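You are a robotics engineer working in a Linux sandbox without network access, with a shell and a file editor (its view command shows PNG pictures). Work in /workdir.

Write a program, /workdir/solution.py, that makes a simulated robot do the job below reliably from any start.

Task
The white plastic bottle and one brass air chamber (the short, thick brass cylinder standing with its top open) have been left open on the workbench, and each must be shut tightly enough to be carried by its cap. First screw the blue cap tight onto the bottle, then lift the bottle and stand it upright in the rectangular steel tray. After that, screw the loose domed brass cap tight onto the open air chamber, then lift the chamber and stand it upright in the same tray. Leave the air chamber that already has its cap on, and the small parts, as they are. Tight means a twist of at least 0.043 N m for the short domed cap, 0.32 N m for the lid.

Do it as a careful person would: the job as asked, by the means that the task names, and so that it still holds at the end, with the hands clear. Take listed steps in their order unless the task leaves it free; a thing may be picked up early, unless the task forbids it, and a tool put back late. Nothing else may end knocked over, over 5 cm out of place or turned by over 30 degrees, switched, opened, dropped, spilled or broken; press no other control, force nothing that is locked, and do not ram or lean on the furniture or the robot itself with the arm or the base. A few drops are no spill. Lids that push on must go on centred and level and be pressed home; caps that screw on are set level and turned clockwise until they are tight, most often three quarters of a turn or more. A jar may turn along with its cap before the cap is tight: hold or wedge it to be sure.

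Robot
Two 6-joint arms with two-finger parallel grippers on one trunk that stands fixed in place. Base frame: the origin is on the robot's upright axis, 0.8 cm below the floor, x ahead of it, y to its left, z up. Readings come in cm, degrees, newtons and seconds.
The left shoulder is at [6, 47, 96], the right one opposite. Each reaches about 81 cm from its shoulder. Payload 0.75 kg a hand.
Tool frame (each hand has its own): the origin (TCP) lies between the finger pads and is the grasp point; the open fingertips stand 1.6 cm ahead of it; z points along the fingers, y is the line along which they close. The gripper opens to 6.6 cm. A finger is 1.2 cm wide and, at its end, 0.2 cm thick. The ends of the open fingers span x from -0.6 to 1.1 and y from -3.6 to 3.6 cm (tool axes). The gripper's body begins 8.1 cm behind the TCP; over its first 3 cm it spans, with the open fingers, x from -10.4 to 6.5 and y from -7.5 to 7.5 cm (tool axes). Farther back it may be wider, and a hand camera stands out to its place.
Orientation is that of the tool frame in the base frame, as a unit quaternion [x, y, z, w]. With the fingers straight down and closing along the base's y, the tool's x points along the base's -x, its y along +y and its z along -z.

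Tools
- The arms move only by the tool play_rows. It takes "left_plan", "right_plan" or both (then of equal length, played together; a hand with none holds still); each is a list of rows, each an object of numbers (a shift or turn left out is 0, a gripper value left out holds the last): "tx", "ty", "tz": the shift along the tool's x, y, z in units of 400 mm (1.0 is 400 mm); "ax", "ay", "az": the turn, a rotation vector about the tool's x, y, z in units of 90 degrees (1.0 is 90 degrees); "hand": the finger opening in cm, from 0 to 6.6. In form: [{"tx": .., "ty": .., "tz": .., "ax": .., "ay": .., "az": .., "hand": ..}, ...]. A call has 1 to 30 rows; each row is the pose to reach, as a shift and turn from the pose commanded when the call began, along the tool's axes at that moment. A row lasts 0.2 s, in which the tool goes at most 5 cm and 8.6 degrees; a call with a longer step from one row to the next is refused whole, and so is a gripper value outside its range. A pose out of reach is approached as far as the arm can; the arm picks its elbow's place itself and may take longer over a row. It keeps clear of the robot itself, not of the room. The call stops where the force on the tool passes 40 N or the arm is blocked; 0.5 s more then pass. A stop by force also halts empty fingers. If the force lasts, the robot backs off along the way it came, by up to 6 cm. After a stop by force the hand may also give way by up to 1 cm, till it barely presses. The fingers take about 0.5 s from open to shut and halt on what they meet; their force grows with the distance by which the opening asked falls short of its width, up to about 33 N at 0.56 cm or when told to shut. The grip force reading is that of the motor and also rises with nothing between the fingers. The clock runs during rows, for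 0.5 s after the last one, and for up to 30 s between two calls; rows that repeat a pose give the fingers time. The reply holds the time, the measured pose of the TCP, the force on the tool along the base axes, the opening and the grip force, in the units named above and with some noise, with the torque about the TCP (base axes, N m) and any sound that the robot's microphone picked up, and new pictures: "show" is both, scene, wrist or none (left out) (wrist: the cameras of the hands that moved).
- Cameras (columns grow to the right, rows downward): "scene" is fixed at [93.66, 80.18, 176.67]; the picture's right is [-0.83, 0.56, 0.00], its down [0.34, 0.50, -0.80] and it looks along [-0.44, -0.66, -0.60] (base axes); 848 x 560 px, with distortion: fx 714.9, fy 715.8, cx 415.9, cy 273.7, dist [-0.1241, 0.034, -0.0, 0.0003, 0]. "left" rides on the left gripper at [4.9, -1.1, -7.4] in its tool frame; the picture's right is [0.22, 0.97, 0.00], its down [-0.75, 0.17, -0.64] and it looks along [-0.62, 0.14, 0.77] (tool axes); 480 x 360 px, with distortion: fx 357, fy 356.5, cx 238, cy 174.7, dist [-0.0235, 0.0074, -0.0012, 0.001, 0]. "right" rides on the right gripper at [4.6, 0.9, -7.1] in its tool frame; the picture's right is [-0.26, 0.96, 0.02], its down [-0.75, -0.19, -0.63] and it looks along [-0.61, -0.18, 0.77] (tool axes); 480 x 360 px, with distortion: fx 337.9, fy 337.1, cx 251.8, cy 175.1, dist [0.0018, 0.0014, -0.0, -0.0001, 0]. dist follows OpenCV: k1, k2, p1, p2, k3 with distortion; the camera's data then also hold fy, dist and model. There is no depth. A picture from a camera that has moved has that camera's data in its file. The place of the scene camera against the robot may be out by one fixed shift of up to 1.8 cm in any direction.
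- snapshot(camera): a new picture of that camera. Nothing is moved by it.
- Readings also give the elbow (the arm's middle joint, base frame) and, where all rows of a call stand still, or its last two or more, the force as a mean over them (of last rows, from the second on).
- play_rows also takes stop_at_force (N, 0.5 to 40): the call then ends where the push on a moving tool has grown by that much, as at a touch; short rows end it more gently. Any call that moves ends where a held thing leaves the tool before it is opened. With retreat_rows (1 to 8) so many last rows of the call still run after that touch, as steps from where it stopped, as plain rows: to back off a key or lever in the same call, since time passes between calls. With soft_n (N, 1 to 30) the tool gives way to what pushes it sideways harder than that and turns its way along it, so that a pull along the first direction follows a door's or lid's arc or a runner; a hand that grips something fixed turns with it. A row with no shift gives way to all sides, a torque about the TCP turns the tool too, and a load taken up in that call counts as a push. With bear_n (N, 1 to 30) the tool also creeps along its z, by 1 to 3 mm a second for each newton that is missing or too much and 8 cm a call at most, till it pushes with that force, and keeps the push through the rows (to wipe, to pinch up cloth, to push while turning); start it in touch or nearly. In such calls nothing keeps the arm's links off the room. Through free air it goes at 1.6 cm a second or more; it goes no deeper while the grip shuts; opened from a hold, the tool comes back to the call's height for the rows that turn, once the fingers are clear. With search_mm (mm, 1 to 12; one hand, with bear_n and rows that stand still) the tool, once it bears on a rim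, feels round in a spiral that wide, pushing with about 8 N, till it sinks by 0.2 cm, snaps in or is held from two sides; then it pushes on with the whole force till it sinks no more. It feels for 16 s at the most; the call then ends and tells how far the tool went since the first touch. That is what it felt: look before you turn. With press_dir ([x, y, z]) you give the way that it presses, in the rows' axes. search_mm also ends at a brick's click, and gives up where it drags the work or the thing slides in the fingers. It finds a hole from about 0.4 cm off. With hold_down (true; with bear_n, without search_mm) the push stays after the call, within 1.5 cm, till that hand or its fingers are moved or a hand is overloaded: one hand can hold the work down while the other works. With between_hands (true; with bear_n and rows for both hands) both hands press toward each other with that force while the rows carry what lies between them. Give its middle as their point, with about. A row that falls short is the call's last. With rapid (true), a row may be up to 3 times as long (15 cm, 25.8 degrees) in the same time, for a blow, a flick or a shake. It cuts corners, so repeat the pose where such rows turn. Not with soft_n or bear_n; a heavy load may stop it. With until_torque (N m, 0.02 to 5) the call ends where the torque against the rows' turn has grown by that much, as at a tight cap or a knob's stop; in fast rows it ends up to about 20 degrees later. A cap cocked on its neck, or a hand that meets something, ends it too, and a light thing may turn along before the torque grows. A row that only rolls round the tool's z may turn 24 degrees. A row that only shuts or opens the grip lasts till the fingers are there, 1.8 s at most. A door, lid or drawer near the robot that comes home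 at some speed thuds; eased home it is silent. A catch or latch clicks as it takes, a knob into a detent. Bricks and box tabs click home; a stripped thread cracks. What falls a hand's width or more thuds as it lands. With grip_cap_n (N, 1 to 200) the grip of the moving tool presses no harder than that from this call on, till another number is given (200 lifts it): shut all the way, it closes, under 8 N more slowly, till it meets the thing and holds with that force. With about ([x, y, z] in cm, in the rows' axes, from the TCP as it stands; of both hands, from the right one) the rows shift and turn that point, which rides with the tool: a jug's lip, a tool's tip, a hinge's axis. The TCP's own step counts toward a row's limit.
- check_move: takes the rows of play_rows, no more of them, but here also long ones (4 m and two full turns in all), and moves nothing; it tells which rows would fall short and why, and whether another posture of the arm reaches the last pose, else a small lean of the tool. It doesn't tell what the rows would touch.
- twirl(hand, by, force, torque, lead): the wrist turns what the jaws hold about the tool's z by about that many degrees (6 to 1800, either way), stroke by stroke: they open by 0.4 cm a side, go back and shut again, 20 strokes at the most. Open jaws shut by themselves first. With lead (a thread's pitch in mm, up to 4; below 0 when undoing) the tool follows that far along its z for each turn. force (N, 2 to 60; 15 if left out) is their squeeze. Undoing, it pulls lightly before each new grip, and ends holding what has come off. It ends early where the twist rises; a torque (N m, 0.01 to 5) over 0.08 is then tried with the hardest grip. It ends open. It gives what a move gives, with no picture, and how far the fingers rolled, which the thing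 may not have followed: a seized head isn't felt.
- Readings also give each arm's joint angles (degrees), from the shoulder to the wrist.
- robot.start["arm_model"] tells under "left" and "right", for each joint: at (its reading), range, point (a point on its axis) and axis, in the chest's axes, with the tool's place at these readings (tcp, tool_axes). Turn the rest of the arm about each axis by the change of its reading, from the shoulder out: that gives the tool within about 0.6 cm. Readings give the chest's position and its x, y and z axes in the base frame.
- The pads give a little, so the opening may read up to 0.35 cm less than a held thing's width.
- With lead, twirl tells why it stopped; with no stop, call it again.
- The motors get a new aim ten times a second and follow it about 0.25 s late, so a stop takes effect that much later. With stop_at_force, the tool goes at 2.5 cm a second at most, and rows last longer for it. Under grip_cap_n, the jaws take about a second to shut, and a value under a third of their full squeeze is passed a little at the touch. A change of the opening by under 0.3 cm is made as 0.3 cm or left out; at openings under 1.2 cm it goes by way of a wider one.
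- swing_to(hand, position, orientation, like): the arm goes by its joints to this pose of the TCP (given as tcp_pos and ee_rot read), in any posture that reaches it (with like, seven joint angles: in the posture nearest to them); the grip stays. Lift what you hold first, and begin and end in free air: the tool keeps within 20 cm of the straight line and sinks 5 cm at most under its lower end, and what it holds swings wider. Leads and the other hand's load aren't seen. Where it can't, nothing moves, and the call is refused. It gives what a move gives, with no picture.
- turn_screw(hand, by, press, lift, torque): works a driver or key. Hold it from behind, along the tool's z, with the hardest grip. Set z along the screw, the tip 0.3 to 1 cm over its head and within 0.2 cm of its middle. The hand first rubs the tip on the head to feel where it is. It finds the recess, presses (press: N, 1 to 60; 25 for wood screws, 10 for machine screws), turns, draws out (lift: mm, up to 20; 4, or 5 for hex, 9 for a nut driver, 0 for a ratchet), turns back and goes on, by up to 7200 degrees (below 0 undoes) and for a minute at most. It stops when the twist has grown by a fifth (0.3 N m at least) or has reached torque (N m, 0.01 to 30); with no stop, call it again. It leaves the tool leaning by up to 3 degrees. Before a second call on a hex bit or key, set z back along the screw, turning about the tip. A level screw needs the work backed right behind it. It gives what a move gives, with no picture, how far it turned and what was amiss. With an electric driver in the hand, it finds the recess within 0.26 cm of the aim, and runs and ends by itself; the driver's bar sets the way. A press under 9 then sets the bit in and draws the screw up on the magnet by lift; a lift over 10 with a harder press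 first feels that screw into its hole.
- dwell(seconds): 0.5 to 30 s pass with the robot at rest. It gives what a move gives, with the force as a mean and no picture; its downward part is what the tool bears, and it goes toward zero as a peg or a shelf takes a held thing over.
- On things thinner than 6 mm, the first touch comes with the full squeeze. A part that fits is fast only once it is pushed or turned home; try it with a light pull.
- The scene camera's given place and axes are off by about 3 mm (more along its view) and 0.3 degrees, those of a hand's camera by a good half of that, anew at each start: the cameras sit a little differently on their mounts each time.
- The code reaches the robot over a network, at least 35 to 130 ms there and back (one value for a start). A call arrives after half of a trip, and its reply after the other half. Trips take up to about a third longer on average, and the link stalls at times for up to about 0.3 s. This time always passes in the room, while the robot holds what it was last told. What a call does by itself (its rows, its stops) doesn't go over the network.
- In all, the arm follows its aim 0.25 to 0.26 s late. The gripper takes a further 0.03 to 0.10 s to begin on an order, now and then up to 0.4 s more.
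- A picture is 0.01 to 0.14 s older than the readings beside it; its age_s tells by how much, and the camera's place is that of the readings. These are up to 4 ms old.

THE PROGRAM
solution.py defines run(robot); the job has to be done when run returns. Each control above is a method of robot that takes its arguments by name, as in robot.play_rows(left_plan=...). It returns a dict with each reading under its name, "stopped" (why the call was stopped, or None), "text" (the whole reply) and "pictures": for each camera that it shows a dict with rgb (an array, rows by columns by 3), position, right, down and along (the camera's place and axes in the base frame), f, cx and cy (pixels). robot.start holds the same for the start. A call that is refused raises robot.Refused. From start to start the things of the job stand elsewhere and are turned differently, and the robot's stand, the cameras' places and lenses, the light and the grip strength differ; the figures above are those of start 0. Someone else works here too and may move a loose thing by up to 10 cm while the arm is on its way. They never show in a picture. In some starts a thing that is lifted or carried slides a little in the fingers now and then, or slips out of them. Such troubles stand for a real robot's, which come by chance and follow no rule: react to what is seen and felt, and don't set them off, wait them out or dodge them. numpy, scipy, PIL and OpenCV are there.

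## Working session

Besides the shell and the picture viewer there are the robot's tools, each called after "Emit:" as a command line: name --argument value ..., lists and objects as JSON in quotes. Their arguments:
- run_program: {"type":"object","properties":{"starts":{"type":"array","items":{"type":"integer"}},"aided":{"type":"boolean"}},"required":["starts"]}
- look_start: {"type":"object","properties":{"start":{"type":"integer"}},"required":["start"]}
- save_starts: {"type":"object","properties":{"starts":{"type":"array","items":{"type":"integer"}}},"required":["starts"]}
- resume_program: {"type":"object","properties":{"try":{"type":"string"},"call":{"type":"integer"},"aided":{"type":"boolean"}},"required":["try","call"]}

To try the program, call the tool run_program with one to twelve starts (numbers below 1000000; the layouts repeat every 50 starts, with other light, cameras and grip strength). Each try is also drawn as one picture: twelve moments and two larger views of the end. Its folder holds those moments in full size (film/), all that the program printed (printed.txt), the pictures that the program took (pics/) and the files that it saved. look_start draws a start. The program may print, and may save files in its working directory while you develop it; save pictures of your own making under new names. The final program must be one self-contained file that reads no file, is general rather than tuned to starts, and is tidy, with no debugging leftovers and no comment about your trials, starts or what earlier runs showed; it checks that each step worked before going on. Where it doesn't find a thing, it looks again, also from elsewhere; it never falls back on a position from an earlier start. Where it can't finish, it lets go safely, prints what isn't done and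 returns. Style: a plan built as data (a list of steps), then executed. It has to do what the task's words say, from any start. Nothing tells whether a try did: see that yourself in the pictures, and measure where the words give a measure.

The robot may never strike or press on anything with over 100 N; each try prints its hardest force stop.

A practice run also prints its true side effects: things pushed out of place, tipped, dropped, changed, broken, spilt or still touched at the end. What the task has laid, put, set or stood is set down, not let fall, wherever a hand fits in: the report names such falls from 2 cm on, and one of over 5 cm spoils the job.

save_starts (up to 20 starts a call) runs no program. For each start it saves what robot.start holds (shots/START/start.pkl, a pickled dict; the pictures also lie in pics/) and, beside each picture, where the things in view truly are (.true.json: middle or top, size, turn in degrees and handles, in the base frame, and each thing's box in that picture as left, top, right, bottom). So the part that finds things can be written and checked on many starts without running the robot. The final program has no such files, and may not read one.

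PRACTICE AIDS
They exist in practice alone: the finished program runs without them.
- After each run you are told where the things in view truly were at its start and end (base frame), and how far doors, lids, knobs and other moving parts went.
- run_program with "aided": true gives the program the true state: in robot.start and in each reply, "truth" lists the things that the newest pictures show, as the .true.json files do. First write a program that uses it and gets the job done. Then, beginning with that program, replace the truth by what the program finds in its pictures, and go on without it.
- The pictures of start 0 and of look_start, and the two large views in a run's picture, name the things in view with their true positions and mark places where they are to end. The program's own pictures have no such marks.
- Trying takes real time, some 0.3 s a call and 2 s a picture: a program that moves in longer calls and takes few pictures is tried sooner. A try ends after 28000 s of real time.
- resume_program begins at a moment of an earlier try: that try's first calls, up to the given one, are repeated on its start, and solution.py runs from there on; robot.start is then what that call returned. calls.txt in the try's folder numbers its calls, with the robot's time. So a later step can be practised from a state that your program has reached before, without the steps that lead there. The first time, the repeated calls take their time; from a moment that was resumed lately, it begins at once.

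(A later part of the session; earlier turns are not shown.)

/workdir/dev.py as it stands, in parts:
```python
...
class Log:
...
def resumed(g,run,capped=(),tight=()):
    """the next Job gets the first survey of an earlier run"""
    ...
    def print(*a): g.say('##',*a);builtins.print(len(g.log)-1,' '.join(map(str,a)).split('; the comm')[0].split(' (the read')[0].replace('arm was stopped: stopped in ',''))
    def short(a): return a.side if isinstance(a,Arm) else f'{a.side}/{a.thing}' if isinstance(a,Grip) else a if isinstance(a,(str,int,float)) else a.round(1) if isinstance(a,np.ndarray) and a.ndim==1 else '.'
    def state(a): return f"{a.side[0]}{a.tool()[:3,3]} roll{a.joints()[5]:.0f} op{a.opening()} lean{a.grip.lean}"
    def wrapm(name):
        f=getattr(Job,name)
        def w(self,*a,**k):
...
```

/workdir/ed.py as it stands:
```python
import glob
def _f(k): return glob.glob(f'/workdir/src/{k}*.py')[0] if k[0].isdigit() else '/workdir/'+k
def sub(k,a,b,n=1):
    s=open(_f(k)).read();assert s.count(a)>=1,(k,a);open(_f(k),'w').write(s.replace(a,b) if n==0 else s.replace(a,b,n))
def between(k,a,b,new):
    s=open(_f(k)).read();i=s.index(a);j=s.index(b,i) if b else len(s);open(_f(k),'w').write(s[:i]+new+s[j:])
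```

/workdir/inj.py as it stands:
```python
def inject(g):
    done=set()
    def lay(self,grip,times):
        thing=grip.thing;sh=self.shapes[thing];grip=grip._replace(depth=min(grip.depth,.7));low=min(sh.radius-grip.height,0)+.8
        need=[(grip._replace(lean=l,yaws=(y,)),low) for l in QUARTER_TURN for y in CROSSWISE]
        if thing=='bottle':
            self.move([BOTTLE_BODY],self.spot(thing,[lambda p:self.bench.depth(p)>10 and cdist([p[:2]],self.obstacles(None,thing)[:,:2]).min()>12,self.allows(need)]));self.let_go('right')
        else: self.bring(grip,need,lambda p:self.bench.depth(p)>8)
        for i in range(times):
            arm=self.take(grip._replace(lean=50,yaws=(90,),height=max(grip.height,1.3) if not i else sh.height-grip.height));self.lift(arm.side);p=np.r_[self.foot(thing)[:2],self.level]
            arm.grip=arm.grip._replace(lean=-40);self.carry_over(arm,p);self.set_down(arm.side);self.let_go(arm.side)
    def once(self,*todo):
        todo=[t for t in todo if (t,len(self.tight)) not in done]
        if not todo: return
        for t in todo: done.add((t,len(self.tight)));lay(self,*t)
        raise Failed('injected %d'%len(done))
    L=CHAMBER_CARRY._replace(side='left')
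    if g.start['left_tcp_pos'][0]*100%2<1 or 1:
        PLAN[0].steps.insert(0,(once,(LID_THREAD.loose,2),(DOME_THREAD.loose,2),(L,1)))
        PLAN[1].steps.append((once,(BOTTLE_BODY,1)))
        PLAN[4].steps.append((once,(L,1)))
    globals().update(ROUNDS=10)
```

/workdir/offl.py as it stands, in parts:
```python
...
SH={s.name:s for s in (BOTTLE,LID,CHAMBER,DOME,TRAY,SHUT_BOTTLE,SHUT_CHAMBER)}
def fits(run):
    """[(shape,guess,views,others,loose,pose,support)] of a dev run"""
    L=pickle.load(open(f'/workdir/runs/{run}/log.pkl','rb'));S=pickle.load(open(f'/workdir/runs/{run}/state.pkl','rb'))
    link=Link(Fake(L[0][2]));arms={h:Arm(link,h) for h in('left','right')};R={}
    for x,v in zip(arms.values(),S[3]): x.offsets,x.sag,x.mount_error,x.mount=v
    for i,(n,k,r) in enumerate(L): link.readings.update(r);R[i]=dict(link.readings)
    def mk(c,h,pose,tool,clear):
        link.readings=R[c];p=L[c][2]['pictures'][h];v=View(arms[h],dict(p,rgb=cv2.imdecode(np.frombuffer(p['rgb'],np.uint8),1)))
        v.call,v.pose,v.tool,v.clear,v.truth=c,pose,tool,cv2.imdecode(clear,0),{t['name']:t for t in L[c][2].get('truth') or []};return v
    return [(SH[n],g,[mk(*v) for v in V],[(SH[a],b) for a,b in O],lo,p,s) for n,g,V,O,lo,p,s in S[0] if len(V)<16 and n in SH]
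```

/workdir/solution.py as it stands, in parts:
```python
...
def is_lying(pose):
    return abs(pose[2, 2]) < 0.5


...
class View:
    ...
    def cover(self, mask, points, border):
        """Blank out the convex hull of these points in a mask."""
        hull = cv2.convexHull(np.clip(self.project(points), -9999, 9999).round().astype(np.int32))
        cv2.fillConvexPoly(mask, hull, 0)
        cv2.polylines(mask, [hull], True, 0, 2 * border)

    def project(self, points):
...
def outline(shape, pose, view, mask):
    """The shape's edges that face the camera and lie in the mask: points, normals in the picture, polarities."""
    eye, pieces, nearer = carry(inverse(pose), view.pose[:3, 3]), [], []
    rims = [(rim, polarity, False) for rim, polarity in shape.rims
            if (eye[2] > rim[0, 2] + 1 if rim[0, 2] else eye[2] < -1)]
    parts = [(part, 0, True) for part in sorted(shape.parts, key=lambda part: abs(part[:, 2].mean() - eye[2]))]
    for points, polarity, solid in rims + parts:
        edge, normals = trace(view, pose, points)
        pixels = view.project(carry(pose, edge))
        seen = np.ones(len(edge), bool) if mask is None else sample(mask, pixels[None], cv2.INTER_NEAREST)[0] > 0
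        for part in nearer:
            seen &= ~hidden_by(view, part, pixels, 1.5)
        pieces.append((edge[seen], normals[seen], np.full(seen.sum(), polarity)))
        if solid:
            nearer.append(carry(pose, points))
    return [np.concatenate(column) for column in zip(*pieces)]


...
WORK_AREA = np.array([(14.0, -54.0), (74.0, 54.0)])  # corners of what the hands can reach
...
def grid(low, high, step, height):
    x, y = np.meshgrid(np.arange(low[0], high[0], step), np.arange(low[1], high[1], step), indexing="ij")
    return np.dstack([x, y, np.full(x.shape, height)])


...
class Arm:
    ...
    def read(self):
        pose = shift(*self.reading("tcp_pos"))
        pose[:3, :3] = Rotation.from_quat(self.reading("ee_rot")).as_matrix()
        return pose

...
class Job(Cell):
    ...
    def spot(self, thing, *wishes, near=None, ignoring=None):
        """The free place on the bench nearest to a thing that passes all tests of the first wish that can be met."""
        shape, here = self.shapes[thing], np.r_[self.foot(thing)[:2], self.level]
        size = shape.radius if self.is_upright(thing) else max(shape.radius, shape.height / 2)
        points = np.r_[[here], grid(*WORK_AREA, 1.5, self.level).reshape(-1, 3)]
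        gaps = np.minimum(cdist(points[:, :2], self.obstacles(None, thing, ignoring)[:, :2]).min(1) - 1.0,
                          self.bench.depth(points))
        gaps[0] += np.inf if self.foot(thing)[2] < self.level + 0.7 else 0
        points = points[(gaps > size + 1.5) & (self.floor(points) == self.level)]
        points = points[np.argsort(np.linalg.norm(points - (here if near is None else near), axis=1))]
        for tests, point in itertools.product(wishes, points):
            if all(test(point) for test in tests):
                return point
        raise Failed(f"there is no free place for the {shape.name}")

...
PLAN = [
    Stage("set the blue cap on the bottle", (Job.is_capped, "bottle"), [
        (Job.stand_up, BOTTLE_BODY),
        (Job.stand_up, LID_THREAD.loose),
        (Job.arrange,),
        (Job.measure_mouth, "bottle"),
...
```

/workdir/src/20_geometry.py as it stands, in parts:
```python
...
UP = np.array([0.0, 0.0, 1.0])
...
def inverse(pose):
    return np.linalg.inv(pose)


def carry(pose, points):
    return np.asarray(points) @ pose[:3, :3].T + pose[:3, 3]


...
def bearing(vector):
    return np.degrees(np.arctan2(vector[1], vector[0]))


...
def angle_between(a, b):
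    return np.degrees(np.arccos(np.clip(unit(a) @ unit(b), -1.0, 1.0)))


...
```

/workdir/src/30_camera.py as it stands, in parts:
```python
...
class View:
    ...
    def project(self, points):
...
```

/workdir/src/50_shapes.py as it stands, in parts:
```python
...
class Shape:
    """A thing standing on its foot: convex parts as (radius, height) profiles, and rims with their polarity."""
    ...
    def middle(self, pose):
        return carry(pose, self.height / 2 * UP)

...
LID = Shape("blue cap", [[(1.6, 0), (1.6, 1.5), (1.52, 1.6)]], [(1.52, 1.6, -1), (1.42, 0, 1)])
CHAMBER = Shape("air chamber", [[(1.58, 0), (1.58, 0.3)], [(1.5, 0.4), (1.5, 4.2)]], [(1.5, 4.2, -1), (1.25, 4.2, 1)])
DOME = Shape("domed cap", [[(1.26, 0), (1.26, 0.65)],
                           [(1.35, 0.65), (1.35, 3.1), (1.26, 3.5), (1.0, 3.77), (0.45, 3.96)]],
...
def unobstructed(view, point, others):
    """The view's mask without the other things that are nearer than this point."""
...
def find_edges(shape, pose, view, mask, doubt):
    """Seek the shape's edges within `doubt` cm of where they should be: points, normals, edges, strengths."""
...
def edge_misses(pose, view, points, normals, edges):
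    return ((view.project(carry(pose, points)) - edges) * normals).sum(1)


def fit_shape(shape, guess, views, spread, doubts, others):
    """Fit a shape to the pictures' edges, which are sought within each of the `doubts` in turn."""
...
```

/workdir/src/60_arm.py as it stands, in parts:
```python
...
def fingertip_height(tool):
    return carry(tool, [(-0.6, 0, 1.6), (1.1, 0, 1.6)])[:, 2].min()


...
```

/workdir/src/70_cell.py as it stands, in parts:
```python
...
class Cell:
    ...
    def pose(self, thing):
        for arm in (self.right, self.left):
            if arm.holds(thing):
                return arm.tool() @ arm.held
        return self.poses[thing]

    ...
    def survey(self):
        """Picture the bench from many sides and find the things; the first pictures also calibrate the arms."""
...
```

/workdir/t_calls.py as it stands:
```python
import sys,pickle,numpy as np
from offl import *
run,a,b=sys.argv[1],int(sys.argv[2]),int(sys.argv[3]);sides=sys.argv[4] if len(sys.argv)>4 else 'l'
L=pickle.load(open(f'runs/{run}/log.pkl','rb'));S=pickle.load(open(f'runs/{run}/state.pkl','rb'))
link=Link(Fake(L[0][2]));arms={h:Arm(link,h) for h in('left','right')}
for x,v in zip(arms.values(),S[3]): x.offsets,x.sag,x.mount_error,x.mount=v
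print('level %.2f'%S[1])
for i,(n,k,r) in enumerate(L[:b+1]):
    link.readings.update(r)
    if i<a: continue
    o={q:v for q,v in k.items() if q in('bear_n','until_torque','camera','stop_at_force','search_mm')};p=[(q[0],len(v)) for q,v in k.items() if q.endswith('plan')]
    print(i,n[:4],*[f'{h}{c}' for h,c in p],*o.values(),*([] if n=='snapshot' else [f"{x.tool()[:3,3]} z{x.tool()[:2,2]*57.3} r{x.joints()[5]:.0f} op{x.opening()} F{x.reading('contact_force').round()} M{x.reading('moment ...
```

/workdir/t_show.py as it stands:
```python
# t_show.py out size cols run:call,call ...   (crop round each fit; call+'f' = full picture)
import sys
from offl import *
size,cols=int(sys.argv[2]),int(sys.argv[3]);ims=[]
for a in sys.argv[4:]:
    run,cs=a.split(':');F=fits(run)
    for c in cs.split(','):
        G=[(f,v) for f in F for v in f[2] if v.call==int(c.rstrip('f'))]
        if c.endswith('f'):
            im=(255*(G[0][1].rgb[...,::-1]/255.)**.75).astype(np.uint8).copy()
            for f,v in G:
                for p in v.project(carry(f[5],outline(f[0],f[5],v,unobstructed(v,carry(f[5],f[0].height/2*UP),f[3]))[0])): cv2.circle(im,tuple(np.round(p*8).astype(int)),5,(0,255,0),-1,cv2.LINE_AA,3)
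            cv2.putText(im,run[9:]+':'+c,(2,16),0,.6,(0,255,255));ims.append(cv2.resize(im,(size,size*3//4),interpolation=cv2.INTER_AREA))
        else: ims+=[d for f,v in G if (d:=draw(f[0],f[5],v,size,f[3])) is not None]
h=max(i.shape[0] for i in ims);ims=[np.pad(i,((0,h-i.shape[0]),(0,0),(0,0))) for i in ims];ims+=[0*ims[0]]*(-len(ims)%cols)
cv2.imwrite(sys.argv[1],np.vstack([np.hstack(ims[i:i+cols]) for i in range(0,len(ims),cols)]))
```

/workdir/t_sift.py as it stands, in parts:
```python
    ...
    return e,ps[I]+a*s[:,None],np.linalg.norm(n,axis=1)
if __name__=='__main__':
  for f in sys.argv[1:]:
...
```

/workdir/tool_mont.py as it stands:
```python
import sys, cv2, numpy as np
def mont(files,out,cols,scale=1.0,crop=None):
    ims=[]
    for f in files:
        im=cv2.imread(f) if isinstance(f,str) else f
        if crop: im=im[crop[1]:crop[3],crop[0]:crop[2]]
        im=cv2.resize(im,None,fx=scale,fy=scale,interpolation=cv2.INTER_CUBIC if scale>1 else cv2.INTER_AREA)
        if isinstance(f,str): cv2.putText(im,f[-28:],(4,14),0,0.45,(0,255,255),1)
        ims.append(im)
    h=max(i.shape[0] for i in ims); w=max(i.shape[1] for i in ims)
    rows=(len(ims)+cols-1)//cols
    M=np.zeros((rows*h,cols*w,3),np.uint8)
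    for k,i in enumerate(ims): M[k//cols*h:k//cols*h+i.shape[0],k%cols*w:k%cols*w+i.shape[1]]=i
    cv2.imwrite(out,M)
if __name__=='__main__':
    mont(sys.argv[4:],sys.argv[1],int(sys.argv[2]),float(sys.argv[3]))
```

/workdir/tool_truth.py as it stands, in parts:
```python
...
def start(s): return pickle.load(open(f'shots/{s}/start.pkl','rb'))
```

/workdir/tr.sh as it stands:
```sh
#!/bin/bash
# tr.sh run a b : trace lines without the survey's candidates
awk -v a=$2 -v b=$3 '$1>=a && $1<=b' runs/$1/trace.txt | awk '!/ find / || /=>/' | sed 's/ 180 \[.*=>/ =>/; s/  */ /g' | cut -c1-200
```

Emit:
run_program --starts '[0,5]' --aided true

```text
start 0: the program ran to its end; ended at 635 s after 375 calls; force stops 0; side effects: chamber tipped; dome tipped; picture: runs/023_start0/film.png
truly, at the start (base frame, cm): bottle of cleaning concentrate middle [50.4, 3.6, 97.2], turned 74.0 degrees; parts tray top [46.7, -12.8, 89.2], turned -160.0 degrees; air chamber middle [50.9, 18.6, 90.9], turned 3.0 degrees; lid middle [41.7, 14.5, 89.6], turned -90.0 degrees; short domed cap middle [44.6, 29.5, 90.8], turned -90.0 degrees; steel parts tray middle [46.7, -12.8, 89.9], turned -160.0 degrees; threaded pipe nipple middle [58.5, 14.3, 89.5], turned -76.0 degrees; threaded pipe nipple middle [59.0, 13.1, 89.5], turned -77.0 degrees; threaded pipe nipple middle [59.6, 11.9, 89.5], turned -77.0 degrees; threaded pipe nipple middle [59.9, 10.5, 89.5], turned -80.0 degrees; threaded pipe nipple middle [60.0, 9.2, 89.5], turned -81.0 degrees; threaded pipe nipple middle [60.6, 8.0, 89.5], turned -79.0 degrees; threaded pipe nipple middle [62.6, 16.0, 89.5], turned -72.0 degrees; threaded pipe nipple middle [60.7, 6.7, 89.5], turned -80.0 degrees; threaded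 pipe nipple middle [61.0, 5.5, 89.5], turned -79.0 degrees; threaded pipe nipple middle [63.5, 14.6, 89.5], turned -80.0 degrees
truly, at the end (base frame, cm): bottle of cleaning concentrate middle [50.4, 3.6, 97.2], turned 74.0 degrees; parts tray top [46.7, -12.8, 89.2], turned -160.0 degrees; air chamber middle [45.7, 18.0, 90.4], turned -35.0 degrees; lid middle [39.1, 39.2, 90.4], turned -13.0 degrees; short domed cap middle [45.0, 29.1, 90.8], turned 36.0 degrees; clamp ram middle [63.8, -38.5, 105.8], slid to 0.0 (shut 0.0, open 3.2); hand pump middle [62.9, -48.5, 101.1], slid to -0.0 (shut 0.0, open 4.0)
truly, parts that move: clamp ram slides from 0 (shut) to 32 (open) mm: 0 at the start, 0 to 0 on the way, 0 at the end; hand pump slides from 0 (shut) to 40 (open) mm: -0 at the start, -0 to -0 on the way, -0 at the end; cleaner timer turns from 0 (shut) to 270 (open) degrees: 0 at the start, 0 to 0 on the way, 0 at the end; clamp lever turns from 0 (shut) to 90 (open) degrees: 0 at the start, 0 to 0 on the way, 0 at the end; sealing pad slides from 0 (shut) to 13 (open) mm: -0 at the start, -0 to -0 on the way, -0 at the end; vent button slides from 0 (shut) to 4 (open) mm: -0 at the start, -0 to -0 on the way, -0 at the end; gauge needle turns from 0 (shut) to 275 (open) degrees: -0 at the start, -0 to -0 on the way, -0 at the end; parts scale tare button slides from 0 (shut) to 2 (open) mm: -0 at the start, -0 to -0 on the way, -0 at the end
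179 injected 3
261 the blue cap is not seen where it should be
317 the blue cap is not seen where it should be
373 the blue cap is not seen where it should be
375 not done: set the blue cap on the bottle; screw the blue cap tight; stand the bottle in the tray; set the domed cap on the air chamber; screw the domed cap tight; stand the air chamber in the tray

start 5: the program ran to its end; ended at 870 s after 508 calls; force stops 0; side effects: dome tipped; picture: runs/023_start5/film.png
truly, at the start (base frame, cm): bottle of cleaning concentrate middle [30.7, 4.8, 96.3], turned 81.0 degrees; parts tray top [42.4, -19.7, 88.3], turned 150.0 degrees; air chamber middle [44.4, 32.0, 90.0], turned 47.0 degrees; lid middle [36.4, 18.1, 88.7], turned -88.0 degrees; short domed cap middle [38.7, 33.2, 89.9], turned -88.0 degrees; steel parts tray middle [42.4, -19.7, 89.0], turned 150.0 degrees; threaded pipe nipple middle [53.1, 18.6, 88.5], turned -74.0 degrees; threaded pipe nipple middle [53.7, 17.4, 88.5], turned -74.0 degrees; threaded pipe nipple middle [54.3, 16.3, 88.5], turned -74.0 degrees; threaded pipe nipple middle [54.7, 14.9, 88.5], turned -78.0 degrees; threaded pipe nipple middle [54.8, 13.6, 88.5], turned -78.0 degrees; threaded pipe nipple middle [55.5, 12.4, 88.5], turned -77.0 degrees; threaded pipe nipple middle [55.7, 11.2, 88.5], turned -78.0 degrees; threaded pipe nipple middle [57.2, 20.4, 88.5], turned -70.0 degrees; threaded pipe nipple middle [56.0, 9.9, 88.5], turned -77.0 degrees; threaded pipe nipple middle [58.1, 19.2, 88.5], turned -78.0 degrees
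truly, at the end (base frame, cm): bottle of cleaning concentrate middle [30.7, 4.8, 96.3], turned 81.0 degrees; parts tray top [42.4, -19.7, 88.3], turned 150.0 degrees; air chamber middle [44.4, 32.0, 90.0], turned 47.0 degrees; short domed cap middle [34.9, 33.6, 89.9], turned 69.0 degrees; lid middle [35.7, 51.7, 89.5], turned 9.0 degrees; steel parts tray middle [42.4, -19.7, 89.0], turned 150.0 degrees; clamp ram middle [60.6, -33.9, 104.9], slid to 0.0 (shut 0.0, open 3.2); hand pump middle [60.0, -43.9, 100.2], slid to -0.0 (shut 0.0, open 4.0); wire basket middle [54.0, 56.9, 92.6], turned -88.0 degrees; clamp lever middle [62.5, -31.6, 108.9], turned to 0.0 degrees (shut 0.0, open 90.0); sealing pad middle [60.6, -33.9, 98.2], slid to -0.0 (shut 0.0, open 1.3); lid of the wax tin middle [55.4, -53.1, 89.9], turned -88.0 degrees
truly, parts that move: clamp lever turns from 0 (shut) to 90 (open) degrees: 0 at the start, 0 to 0 on the way, 0 at the end; clamp ram slides from 0 (shut) to 32 (open) mm: 0 at the start, 0 to 0 on the way, 0 at the end; hand pump slides from 0 (shut) to 40 (open) mm: -0 at the start, -0 to -0 on the way, -0 at the end; sealing pad slides from 0 (shut) to 13 (open) mm: -0 at the start, -0 to -0 on the way, -0 at the end; vent button slides from 0 (shut) to 4 (open) mm: -0 at the start, -0 to -0 on the way, -0 at the end; gauge needle turns from 0 (shut) to 275 (open) degrees: -0 at the start, -0 to -0 on the way, -0 at the end; brass wire wheel turns from 0 (shut) to 360 (open) degrees: 0 at the start, 0 to 0 on the way, 0 at the end; parts scale tare button slides from 0 (shut) to 2 (open) mm: -0 at the start, -0 to -0 on the way, -0 at the end
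164 the air chamber is not seen where it should be
241 the blue cap is not seen where it should be
332 not found: blue cap
420 not found: blue cap
508 not found: blue cap
508 not done: set the blue cap on the bottle; screw the blue cap tight; stand the bottle in the tray; set the domed cap on the air chamber; screw the domed cap tight; stand the air chamber in the tray
```

```bash
cd /workdir && export OMP_NUM_THREADS=1
F='s/moved \[[^]]*\]//'; ./tr.sh 023_start0 232 262 | grep -v "find bottle\|find tray" | sed "$F" | cut -c1-150; python t_calls.py 023_start0 246 256 l lid | cut -c1-170; echo; ./tr.sh 023_start5 160 165 | sed "$F"| cut -c1-150;  ./tr.sh 023_start5 217 242 | grep -v "find bottle\|find tray" | sed "$F" | cut -c1-150; python t_show.py v/a.png 400 3 023_start5:164f,241f 023_start0:261f
```

```text
232 see air chamber 0.60 [44.57 16.21 90.46]  tilt 89.7
232 see air chamber 0.51 [46.97 19.69 90.55]  tilt 90.0 => [45.8 17.9] 90 | true [45.7, 18.0, 90.4] 90
232 find blue cap => [40.1 15.7] 180 | true [39.9, 15.9, 89.6] 180
232 find domed cap => [45. 29.] 180 | true [45.0, 29.1, 90.8] 180
232 survey -> t356
236 see blue cap 0.88 [40.13 15.83 90.26]  tilt 179.3 | true [39.9, 15.9, 89.6] 48.0 180
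239 see blue cap 0.85 [40.15 15.79 90.17]  tilt 179.0 | true [39.9, 15.9, 89.6] 48.0 180
246 take left/lid -> l[39.89 15.49 90.85] roll64 op2.98 lean-40 t406
248 see blue cap 0.79 [40.15 15.79 92.6 ]  tilt 179.3 | true [39.9, 15.9, 92.0] 48.0 180
248 lift left -> l[39.91 15.5 93.23] roll67 op2.98 lean-40 t407
251 carry_over left [39.5 39. 89. ] -> l[39.11 37.64 93.21] roll-131 op2.98 lean50 t418
252 see blue cap 0.59 [39.27 38.19 92.88]  tilt 90.5 | true [39.2, 38.9, 92.9] -26.0 90
254 set_down left -> l[39.26 37.84 90.76] roll-134 op2.98 lean50 t422
256 let_go left -> t425
261 see blue cap 0.44 [39.16 38.31 90.52]  tilt 90.2 | true [39.1, 39.2, 90.4] -13.0 90
261 ## the blue cap is not seen where it should be
level 89.01
246 play l2 [39.89 15.49 90.85] z[24.9  27.42] r64 op2.98 F[-9. 14. -0.] M[-0.33  0.04 -0.08] ('lid', [39.9, 16.0, 89.7], 48.0, 180)
247 play l5 [39.91 15.5  93.23] z[24.85 27.5 ] r67 op2.98 F[ 0.  1. -9.] M[-0.28 -0.19 -0.28] ('lid', [39.9, 15.9, 92.0], 48.0, 180)
248 snap left ('lid', [39.9, 15.9, 92.0], 48.0, 180)
249 play l30 [39.26 31.8  93.44] z[14.42 39.24] r-81 op2.98 F[ 10. -13.  -4.] M[0.   0.14 0.1 ] ('lid', [39.8, 32.8, 92.9], 149.0, 101)
250 play l13 [39.12 37.41 93.4 ] z[10.42 42.31] r-131 op2.98 F[ 10. -12.  -3.] M[0.09 0.16 0.18] ('lid', [39.2, 38.7, 93.0], -26.0, 90)
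251 play l1 [39.11 37.64 93.21] z[10.52 42.3 ] r-131 op2.98 F[  8. -10.  -1.] M[0.21 0.15 0.32] ('lid', [39.2, 38.9, 92.9], -26.0, 90)
252 snap left ('lid', [39.2, 38.9, 92.9], -26.0, 90)
253 play l6 [39.19 37.71 90.92] z[10.18 42.35] r-134 op2.98 F[ 2. -4.  5.] M[0.24 0.15 0.28] ('lid', [39.3, 39.1, 90.6], -35.0, 90)
254 play l5 3 [39.26 37.84 90.76] z[10.55 42.53] r-134 op2.98 F[ 2. -2. 10.] M[0.17 0.15 0.2 ] ('lid', [39.3, 39.2, 90.4], -12.0, 90)
255 play l2 [39.33 37.79 90.68] z[10.78 42.53] r-134 op5.54 F[ 1. -1.  7.] M[0.23 0.16 0.22] ('lid', [39.1, 39.2, 90.4], -13.0, 90)
256 play l9 [38.14 33.36 94.35] z[15.83 40.45] r-129 op5.58 F[-0.  2. -8.] M[-0.2  -0.15 -0.23] ('lid', [39.1, 39.2, 90.4], -13.0, 90)

164 see air chamber 0.00 [43.71 32.62 88.07]  tilt 0.0
164 ## the air chamber is not seen where it should be
217 find air chamber => [43.7 32.7] 0 | true [44.4, 32.0, 90.0] 0
217 find blue cap => [32.3 44.1] 180 | true [33.2, 43.6, 88.9] 177
217 find domed cap => [34.1 34. ] 180 | true [34.9, 33.6, 89.9] 180
217 survey -> t344
220 see blue cap 0.91 [32.44 43.85 89.42]  tilt 179.6
224 see blue cap 0.89 [32.4 43.95 89.49]  tilt 179.3
229 take left/lid -> l[32.5 44.5 89.76] roll-43 op3.01 lean-40 t390
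231 see blue cap 0.91 [32.41 44.03 91.76]  tilt 178.2 | true [33.1, 43.7, 90.9] 58.0 180
231 lift left -> l[32.5 44.53 91.98] roll-46 op3.01 lean-40 t392
233 carry_over left [35. 52.5 87.9] -> l[35.06 51.44 91.8 ] roll-137 op3.01 lean50 t401
234 see blue cap 0.62 [34.98 51.61 91.28]  tilt 91.8 | true [35.9, 51.8, 91.0] 12.0 91
236 set_down left -> l[35.1 51.42 90.17] roll-140 op3.01 lean50 t405
238 let_go left -> t408
241 see blue cap 0.46 [34.96 51.31 89.78]  tilt 90.0 | true [35.7, 51.7, 89.5] 9.0 90
241 ## the blue cap is not seen where it should be
```

View /workdir/v/a.png

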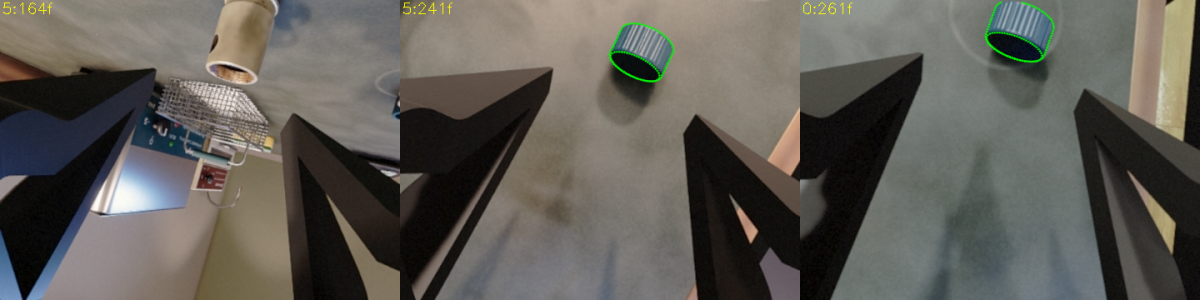

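```bash
cd /workdir && export OMP_NUM_THREADS=1; cat > t_a.py <<'E'
from offl import *
def drawhits(sh,pose,v,O=(),size=380):
    m=unobstructed(v,sh.middle(pose),O);_,P,N,E,S,reach=find_edges(sh,pose,v,m,0);u=v.project(carry(pose,P));ms=edge_misses(pose,v,P,N,E)
    lo,hi=u.min(0),u.max(0);c=(lo+hi)/2;s=size/((hi-lo).max()+20);A=np.array([[s,0,size/2-s*c[0]],[0,s,size/2-s*c[1]]])
    im=cv2.warpAffine((255*(v.rgb[...,::-1]/255.)**.6).astype(np.uint8),A,(size,size),flags=cv2.INTER_CUBIC)
    for p,a,b in zip(u@A[:,:2].T+A[:,2],ms,S): cv2.circle(im,tuple(np.round(p*8).astype(int)),12,(0,255,0) if abs(a)<.48*reach and b>1.5 else (0,0,255) if b>1.5 else (255,255,0),-1,cv2.LINE_AA,3)
    return im
if __name__=='__main__':
  ims=[]
  for run,c in (('023_start5',241),('023_start0',261),('023_start0',239)):
    for f in fits(run):
        sh,g,V,O,lo,p,s=f
        if V[0].call==c: ims.append(drawhits(sh,p,V[0],O));print(carry(inverse(p),V[0].pose[:3,3]))
  cv2.imwrite('v/a.png',np.hstack(ims))
E
cp t_a.py t_hits.py; python t_a.py
```

```text
[-15.    -1.13   7.28]
[-15.17  -1.25   7.3 ]
[  3.54  -1.45 -12.12]
```

View /workdir/v/a.png

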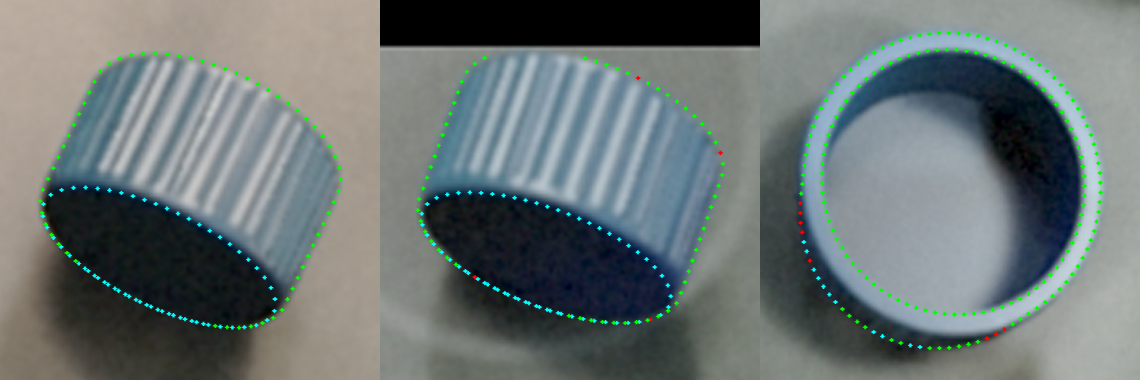

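```bash
cd /workdir && export OMP_NUM_THREADS=1 OPENBLAS_NUM_THREADS=1 && cat > e9.py <<'E'
from ed import *
sub('50','rims = [(rim, polarity, False) for','rims = [(rim, 0 if is_lying(pose) else polarity, False) for')
sub('30','''        """Blank out the convex hull of these points in a mask."""
        hull = cv2.convexHull(np.clip(self.project(points), -9999, 9999).round().astype(np.int32))
        cv2.fillConvexPoly(mask, hull, 0)
        cv2.polylines(mask, [hull], True, 0, 2 * border)
''','''        """Blank out in a mask the convex hull of those of these points that lie ahead of the camera."""
        ahead = points[(points - self.pose[:3, 3]) @ self.pose[:3, 2] > 1.0]
        if len(ahead):
            hull = cv2.convexHull(np.clip(self.project(ahead), -9999, 9999).round().astype(np.int32))
            cv2.fillConvexPoly(mask, hull, 0)
            cv2.polylines(mask, [hull], True, 0, 2 * border)
''')
sub('80','grid(*WORK_AREA, 1.5, self.level)','grid(WORK_AREA[0] + (0, 10), WORK_AREA[1] - 10, 1.5, self.level)')
E
python e9.py; python - <<'E'
s=open('/workdir/inj.py').read()
s=s.replace("    done=set()\n","    done=set()\n    if g.start['time_s']>1: resumed(g,'023_start0')\n").replace("    if g.start['left_tcp_pos'][0]*100%2<1 or 1:\n        PLAN[0]","    if 1:\n        if g.start['time_s']<1: PLAN[0]")
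open('/workdir/inj.py','w').write(s)
E
cat src/*.py dev.py inj.py > solution.py
```

```text
(no output)
```

Emit:
resume_program --try "023_start0" --call 181 --aided true

```text
start 0: the program ran to its end; ended at 1810 s after 827 calls; force stops 0; side effects: chamber tipped; picture: runs/024_start0/film.png
truly, at the start (base frame, cm): bottle of cleaning concentrate middle [50.4, 3.6, 97.2], turned 74.0 degrees; parts tray top [46.7, -12.8, 89.2], turned -160.0 degrees; air chamber middle [50.9, 18.6, 90.9], turned 3.0 degrees; lid middle [41.7, 14.5, 89.6], turned -90.0 degrees; short domed cap middle [44.6, 29.5, 90.8], turned -90.0 degrees; steel parts tray middle [46.7, -12.8, 89.9], turned -160.0 degrees; threaded pipe nipple middle [58.5, 14.3, 89.5], turned -76.0 degrees; threaded pipe nipple middle [59.0, 13.1, 89.5], turned -77.0 degrees; threaded pipe nipple middle [59.6, 11.9, 89.5], turned -77.0 degrees; threaded pipe nipple middle [59.9, 10.5, 89.5], turned -80.0 degrees; threaded pipe nipple middle [60.0, 9.2, 89.5], turned -81.0 degrees; threaded pipe nipple middle [60.6, 8.0, 89.5], turned -79.0 degrees; threaded pipe nipple middle [62.6, 16.0, 89.5], turned -72.0 degrees; threaded pipe nipple middle [60.7, 6.7, 89.5], turned -80.0 degrees; threaded pipe nipple middle [61.0, 5.5, 89.5], turned -79.0 degrees; threaded pipe nipple middle [63.5, 14.6, 89.5], turned -80.0 degrees
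truly, at the end (base frame, cm): bottle of cleaning concentrate middle [49.6, -10.9, 97.6], turned 62.0 degrees; air chamber middle [45.5, 19.0, 90.9], turned 104.0 degrees; short domed cap middle [45.8, 18.2, 95.0], turned -95.0 degrees; lid middle [49.6, -10.9, 105.6], turned -106.0 degrees; clamp ram middle [63.8, -38.5, 105.8], slid to 0.0 (shut 0.0, open 3.2); hand pump middle [62.9, -48.5, 101.1], slid to -0.0 (shut 0.0, open 4.0)
truly, parts that move: clamp ram slides from 0 (shut) to 32 (open) mm: 0 at the start, 0 to 0 on the way, 0 at the end; hand pump slides from 0 (shut) to 40 (open) mm: -0 at the start, -0 to -0 on the way, -0 at the end; cleaner timer turns from 0 (shut) to 270 (open) degrees: 0 at the start, 0 to 0 on the way, 0 at the end; clamp lever turns from 0 (shut) to 90 (open) degrees: 0 at the start, 0 to 0 on the way, 0 at the end; sealing pad slides from 0 (shut) to 13 (open) mm: -0 at the start, -0 to -0 on the way, -0 at the end; vent button slides from 0 (shut) to 4 (open) mm: -0 at the start, -0 to -0 on the way, -0 at the end; gauge needle turns from 0 (shut) to 275 (open) degrees: -0 at the start, -0 to -0 on the way, -0 at the end; brass wire wheel turns from 0 (shut) to 360 (open) degrees: 0 at the start, 0 to 0 on the way, 0 at the end
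197 capped bottle: tight at 0.61 N m
228 injected 1
575 the capped air chamber is not seen where it should be
648 the capped air chamber is not seen where it should be
825 the capped air chamber is not seen where it should be
827 not done: screw the domed cap tight; stand the air chamber in the tray
```

```bash
cd /workdir && export OMP_NUM_THREADS=1
F='s/moved \[[^]]*\]//'; grep -E "find (capped )?air chamber (0|180)" runs/024_start0/trace.txt | sed 's/  */ /g' | cut -c1-150 | head -24; ./tr.sh 024_start0 380 430 | grep "see air" | sed "$F" | cut -c1-150; grep "see air" runs/024_start0/trace.txt | awk '$1>430' | sed "$F" | head -3
```

```text
51 find air chamber 0 [44.9 29.2] 0.46 23 [ 63.9 -38.6] 0.34 -24
51 find air chamber 180 [69.2 21. ] 0.45 11 [ 64.2 -38.7] 0.42 5
144 find air chamber 0 [45. 29.2] 0.44 13 [ 64.1 -38.6] 0.36 -17
144 find air chamber 180 [ 64.3 -38.7] 0.43 7 [69.1 20.9] 0.39 -2
281 find air chamber 0 [44.9 29.2] 0.43 10 [ 64.6 -38.7] 0.33 -27
281 find air chamber 180 [44.8 28.8] 0.45 11 [68.7 20.7] 0.43 8
349 find air chamber 0 [45.1 29.1] 0.45 19 [68.2 19.6] 0.30 -57
349 find air chamber 180 [71.3 12.8] 0.49 24 [44.9 28.8] 0.37 -8
455 find air chamber 0 [45.3 19. ] 0.67 180 [44.9 29.2] 0.44 15
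455 find air chamber 180 [45.3 19. ] 0.84 157 [72. 9.2] 0.44 10 => [45.3 19. ] 0 | true [45.2, 19.1, 90.9] 180
547 find air chamber 0 [45.2 18.7] 0.68 183 [ 64. -38.6] 0.38 -9
547 find air chamber 180 [45.2 18.7] 0.83 154 [72. 9.2] 0.44 10 => [45.2 18.7] 0 | true [45.1, 18.8, 90.9] 180
628 find capped air chamber 0 [45.3 18.6] 0.61 102 [68.4 19.7] 0.35 -21
628 find capped air chamber 180 [45.4 18.4] 0.44 14 [ 68.3 -41.2] 0.27 -26 => [45.3 18.6] 0 | true [45.3, 18.9, 90.9] 180
710 find capped air chamber 0 [45.3 18.7] 0.44 13 [68.3 19.7] 0.32 -30
710 find capped air chamber 180 [ 68.3 -40.8] 0.30 -20 [45.3 18.7] 0.36 -29 => - | true [45.3, 18.9, 90.9] 180
710 find air chamber 0 [45.4 18.7] 0.67 172 [ 63.9 -38.6] 0.32 -31
710 find air chamber 180 [45.4 18.7] 0.84 150 [72. 9.2] 0.44 10 => [45.4 18.7] 0 | true [45.3, 18.9, 90.9] 180
782 find air chamber 0 [45.4 18.7] 0.68 191 [ 63.9 -38.6] 0.28 -46
782 find air chamber 180 [45.4 18.7] 0.84 160 [ 64.3 -38.7] 0.45 9 => [45.4 18.7] 0 | true [45.3, 18.9, 90.9] 180
388 see air chamber 0.53 [46.08 19.76 90.37]  tilt 91.4 | true [45.7, 18.0, 90.4] -35.0 90
391 see air chamber 0.57 [46.1 19.83 90.38]  tilt 91.9 | true [45.7, 18.0, 90.4] -35.0 90
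395 see air chamber 0.65 [46.54 20.21 92.86]  tilt 91.9 | true [45.2, 18.7, 92.5] -38.0 90
398 see air chamber 0.70 [45.41 18.49 91.27]  tilt 2.8 | true [45.3, 18.8, 93.4] 117.0 178
551   see air chamber 0.80 [45.44 18.48 89.26]  tilt 0.2 | true [45.1, 18.8, 90.9] 119.0 180
572   see air chamber 0.70 [45.47 18.76 89.09]  tilt 1.9 | true [45.3, 18.9, 90.9] 113.0 180
786   see air chamber 0.80 [45.63 18.53 89.27]  tilt 0.2 | true [45.3, 18.9, 90.9] 113.0 180
```

```bash
cd /workdir && export OMP_NUM_THREADS=1; python - <<'E'
from ed import *
sub('50','''CHAMBER = Shape("air chamber", [[(1.58, 0), (1.58, 0.3)], [(1.5, 0.4), (1.5, 4.2)]], [(1.5, 4.2, -1), (1.25, 4.2, 1)])''','''CHAMBER = Shape("air chamber", [[(1.58, 0), (1.58, 0.3)], [(1.5, 0.4), (1.5, 4.2)]],
                [(1.5, 4.2, -1), (1.25, 4.2, 1), (1.52, 0, 0)])''')
sub('offl.py','def fits(run):','def fits(run,survey=None):')
sub('offl.py','if len(V)<16 and n in SH]','if (len(V)<16 if survey is None else V[-1][0]==survey[0] and n==survey[1]) and n in SH]')
E
cat > t_a.py <<'E'
from t_hits import *
ims=[]
for run,c in (('024_start0',455),('024_start0',51),('019_start2',246),('023_start5',217),('018_start12',52)):
    F=fits(run,(c,'air chamber'))
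    if not F: continue
    out=[]
    for sh,g,V,O,lo,p,s in F:
        r=fit_shape(sh,p,V,[.3,.3,.1,.3,.3,4],(.2,.1,0),O);out.append('%s %.0f/%.0f %.2f %.0f'%(sh.middle(r.pose)[:2].round(),angle_between(p[:3,2],UP),bearing(p[:3,2]),*r[1:]))
        if c==51 and lo is False: ims+=[drawhits(sh,r.pose,v,O,200) for v in V if find_edges(sh,r.pose,v,unobstructed(v,sh.middle(r.pose),O),0)][:3]
    print(run,c,*out,sep=' | ')
cv2.imwrite('v/a.png',np.hstack(ims))
E
python t_a.py
```

```text
Traceback (most recent call last):
  File "/workdir/t_a.py", line 11, in <module>
    cv2.imwrite('v/a.png',np.hstack(ims))
                          ~~~~~~~~~^^^^^
ValueError: need at least one array to concatenate
```

View /workdir/v/a.png

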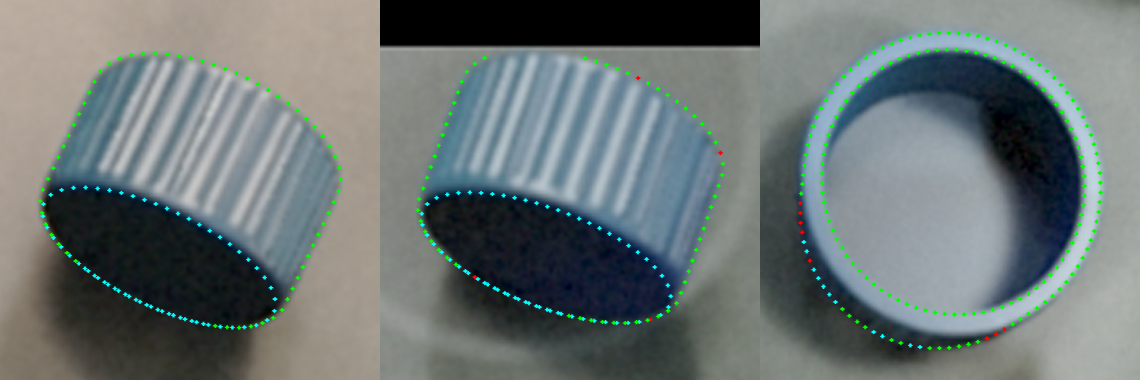

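```bash
cd /workdir && export OMP_NUM_THREADS=1; sed -i 's/V\[-1\]\[0\]==survey\[0\]/len(V)>15 and abs(V[-1][0]-survey[0])<4/' offl.py; python t_a.py
```

```text
024_start0 | 455 | [45. 19.] 0/174 0.67 180 | [ 71. -36.] 90/95 0.55 40 | [45. 19.] 180/155 0.85 241
024_start0 | 51 | [45. 29.] 0/-70 0.57 70 | [46. 18.] 90/57 0.65 125 | [69. 21.] 180/46 0.39 -6 | [46. 18.] 90/57 0.67 132 | [46. 18.] 90/-122 0.61 112
019_start2 | 246 | [48. 24.] 0/-156 0.82 309 | [73. -1.] 90/-35 0.56 68 | [48. 24.] 180/147 0.83 245
023_start5 | 217 | [44. 33.] 0/-154 0.86 153 | [61.  2.] 90/92 0.51 48 | [44. 33.] 180/-178 0.74 87
018_start12 | 52 | [42. 20.] 0/159 0.80 268
```

```bash
cd /workdir && cp inj.py inj_all.py && cat src/*.py dev.py > solution.py
```

```text
(no output)
```

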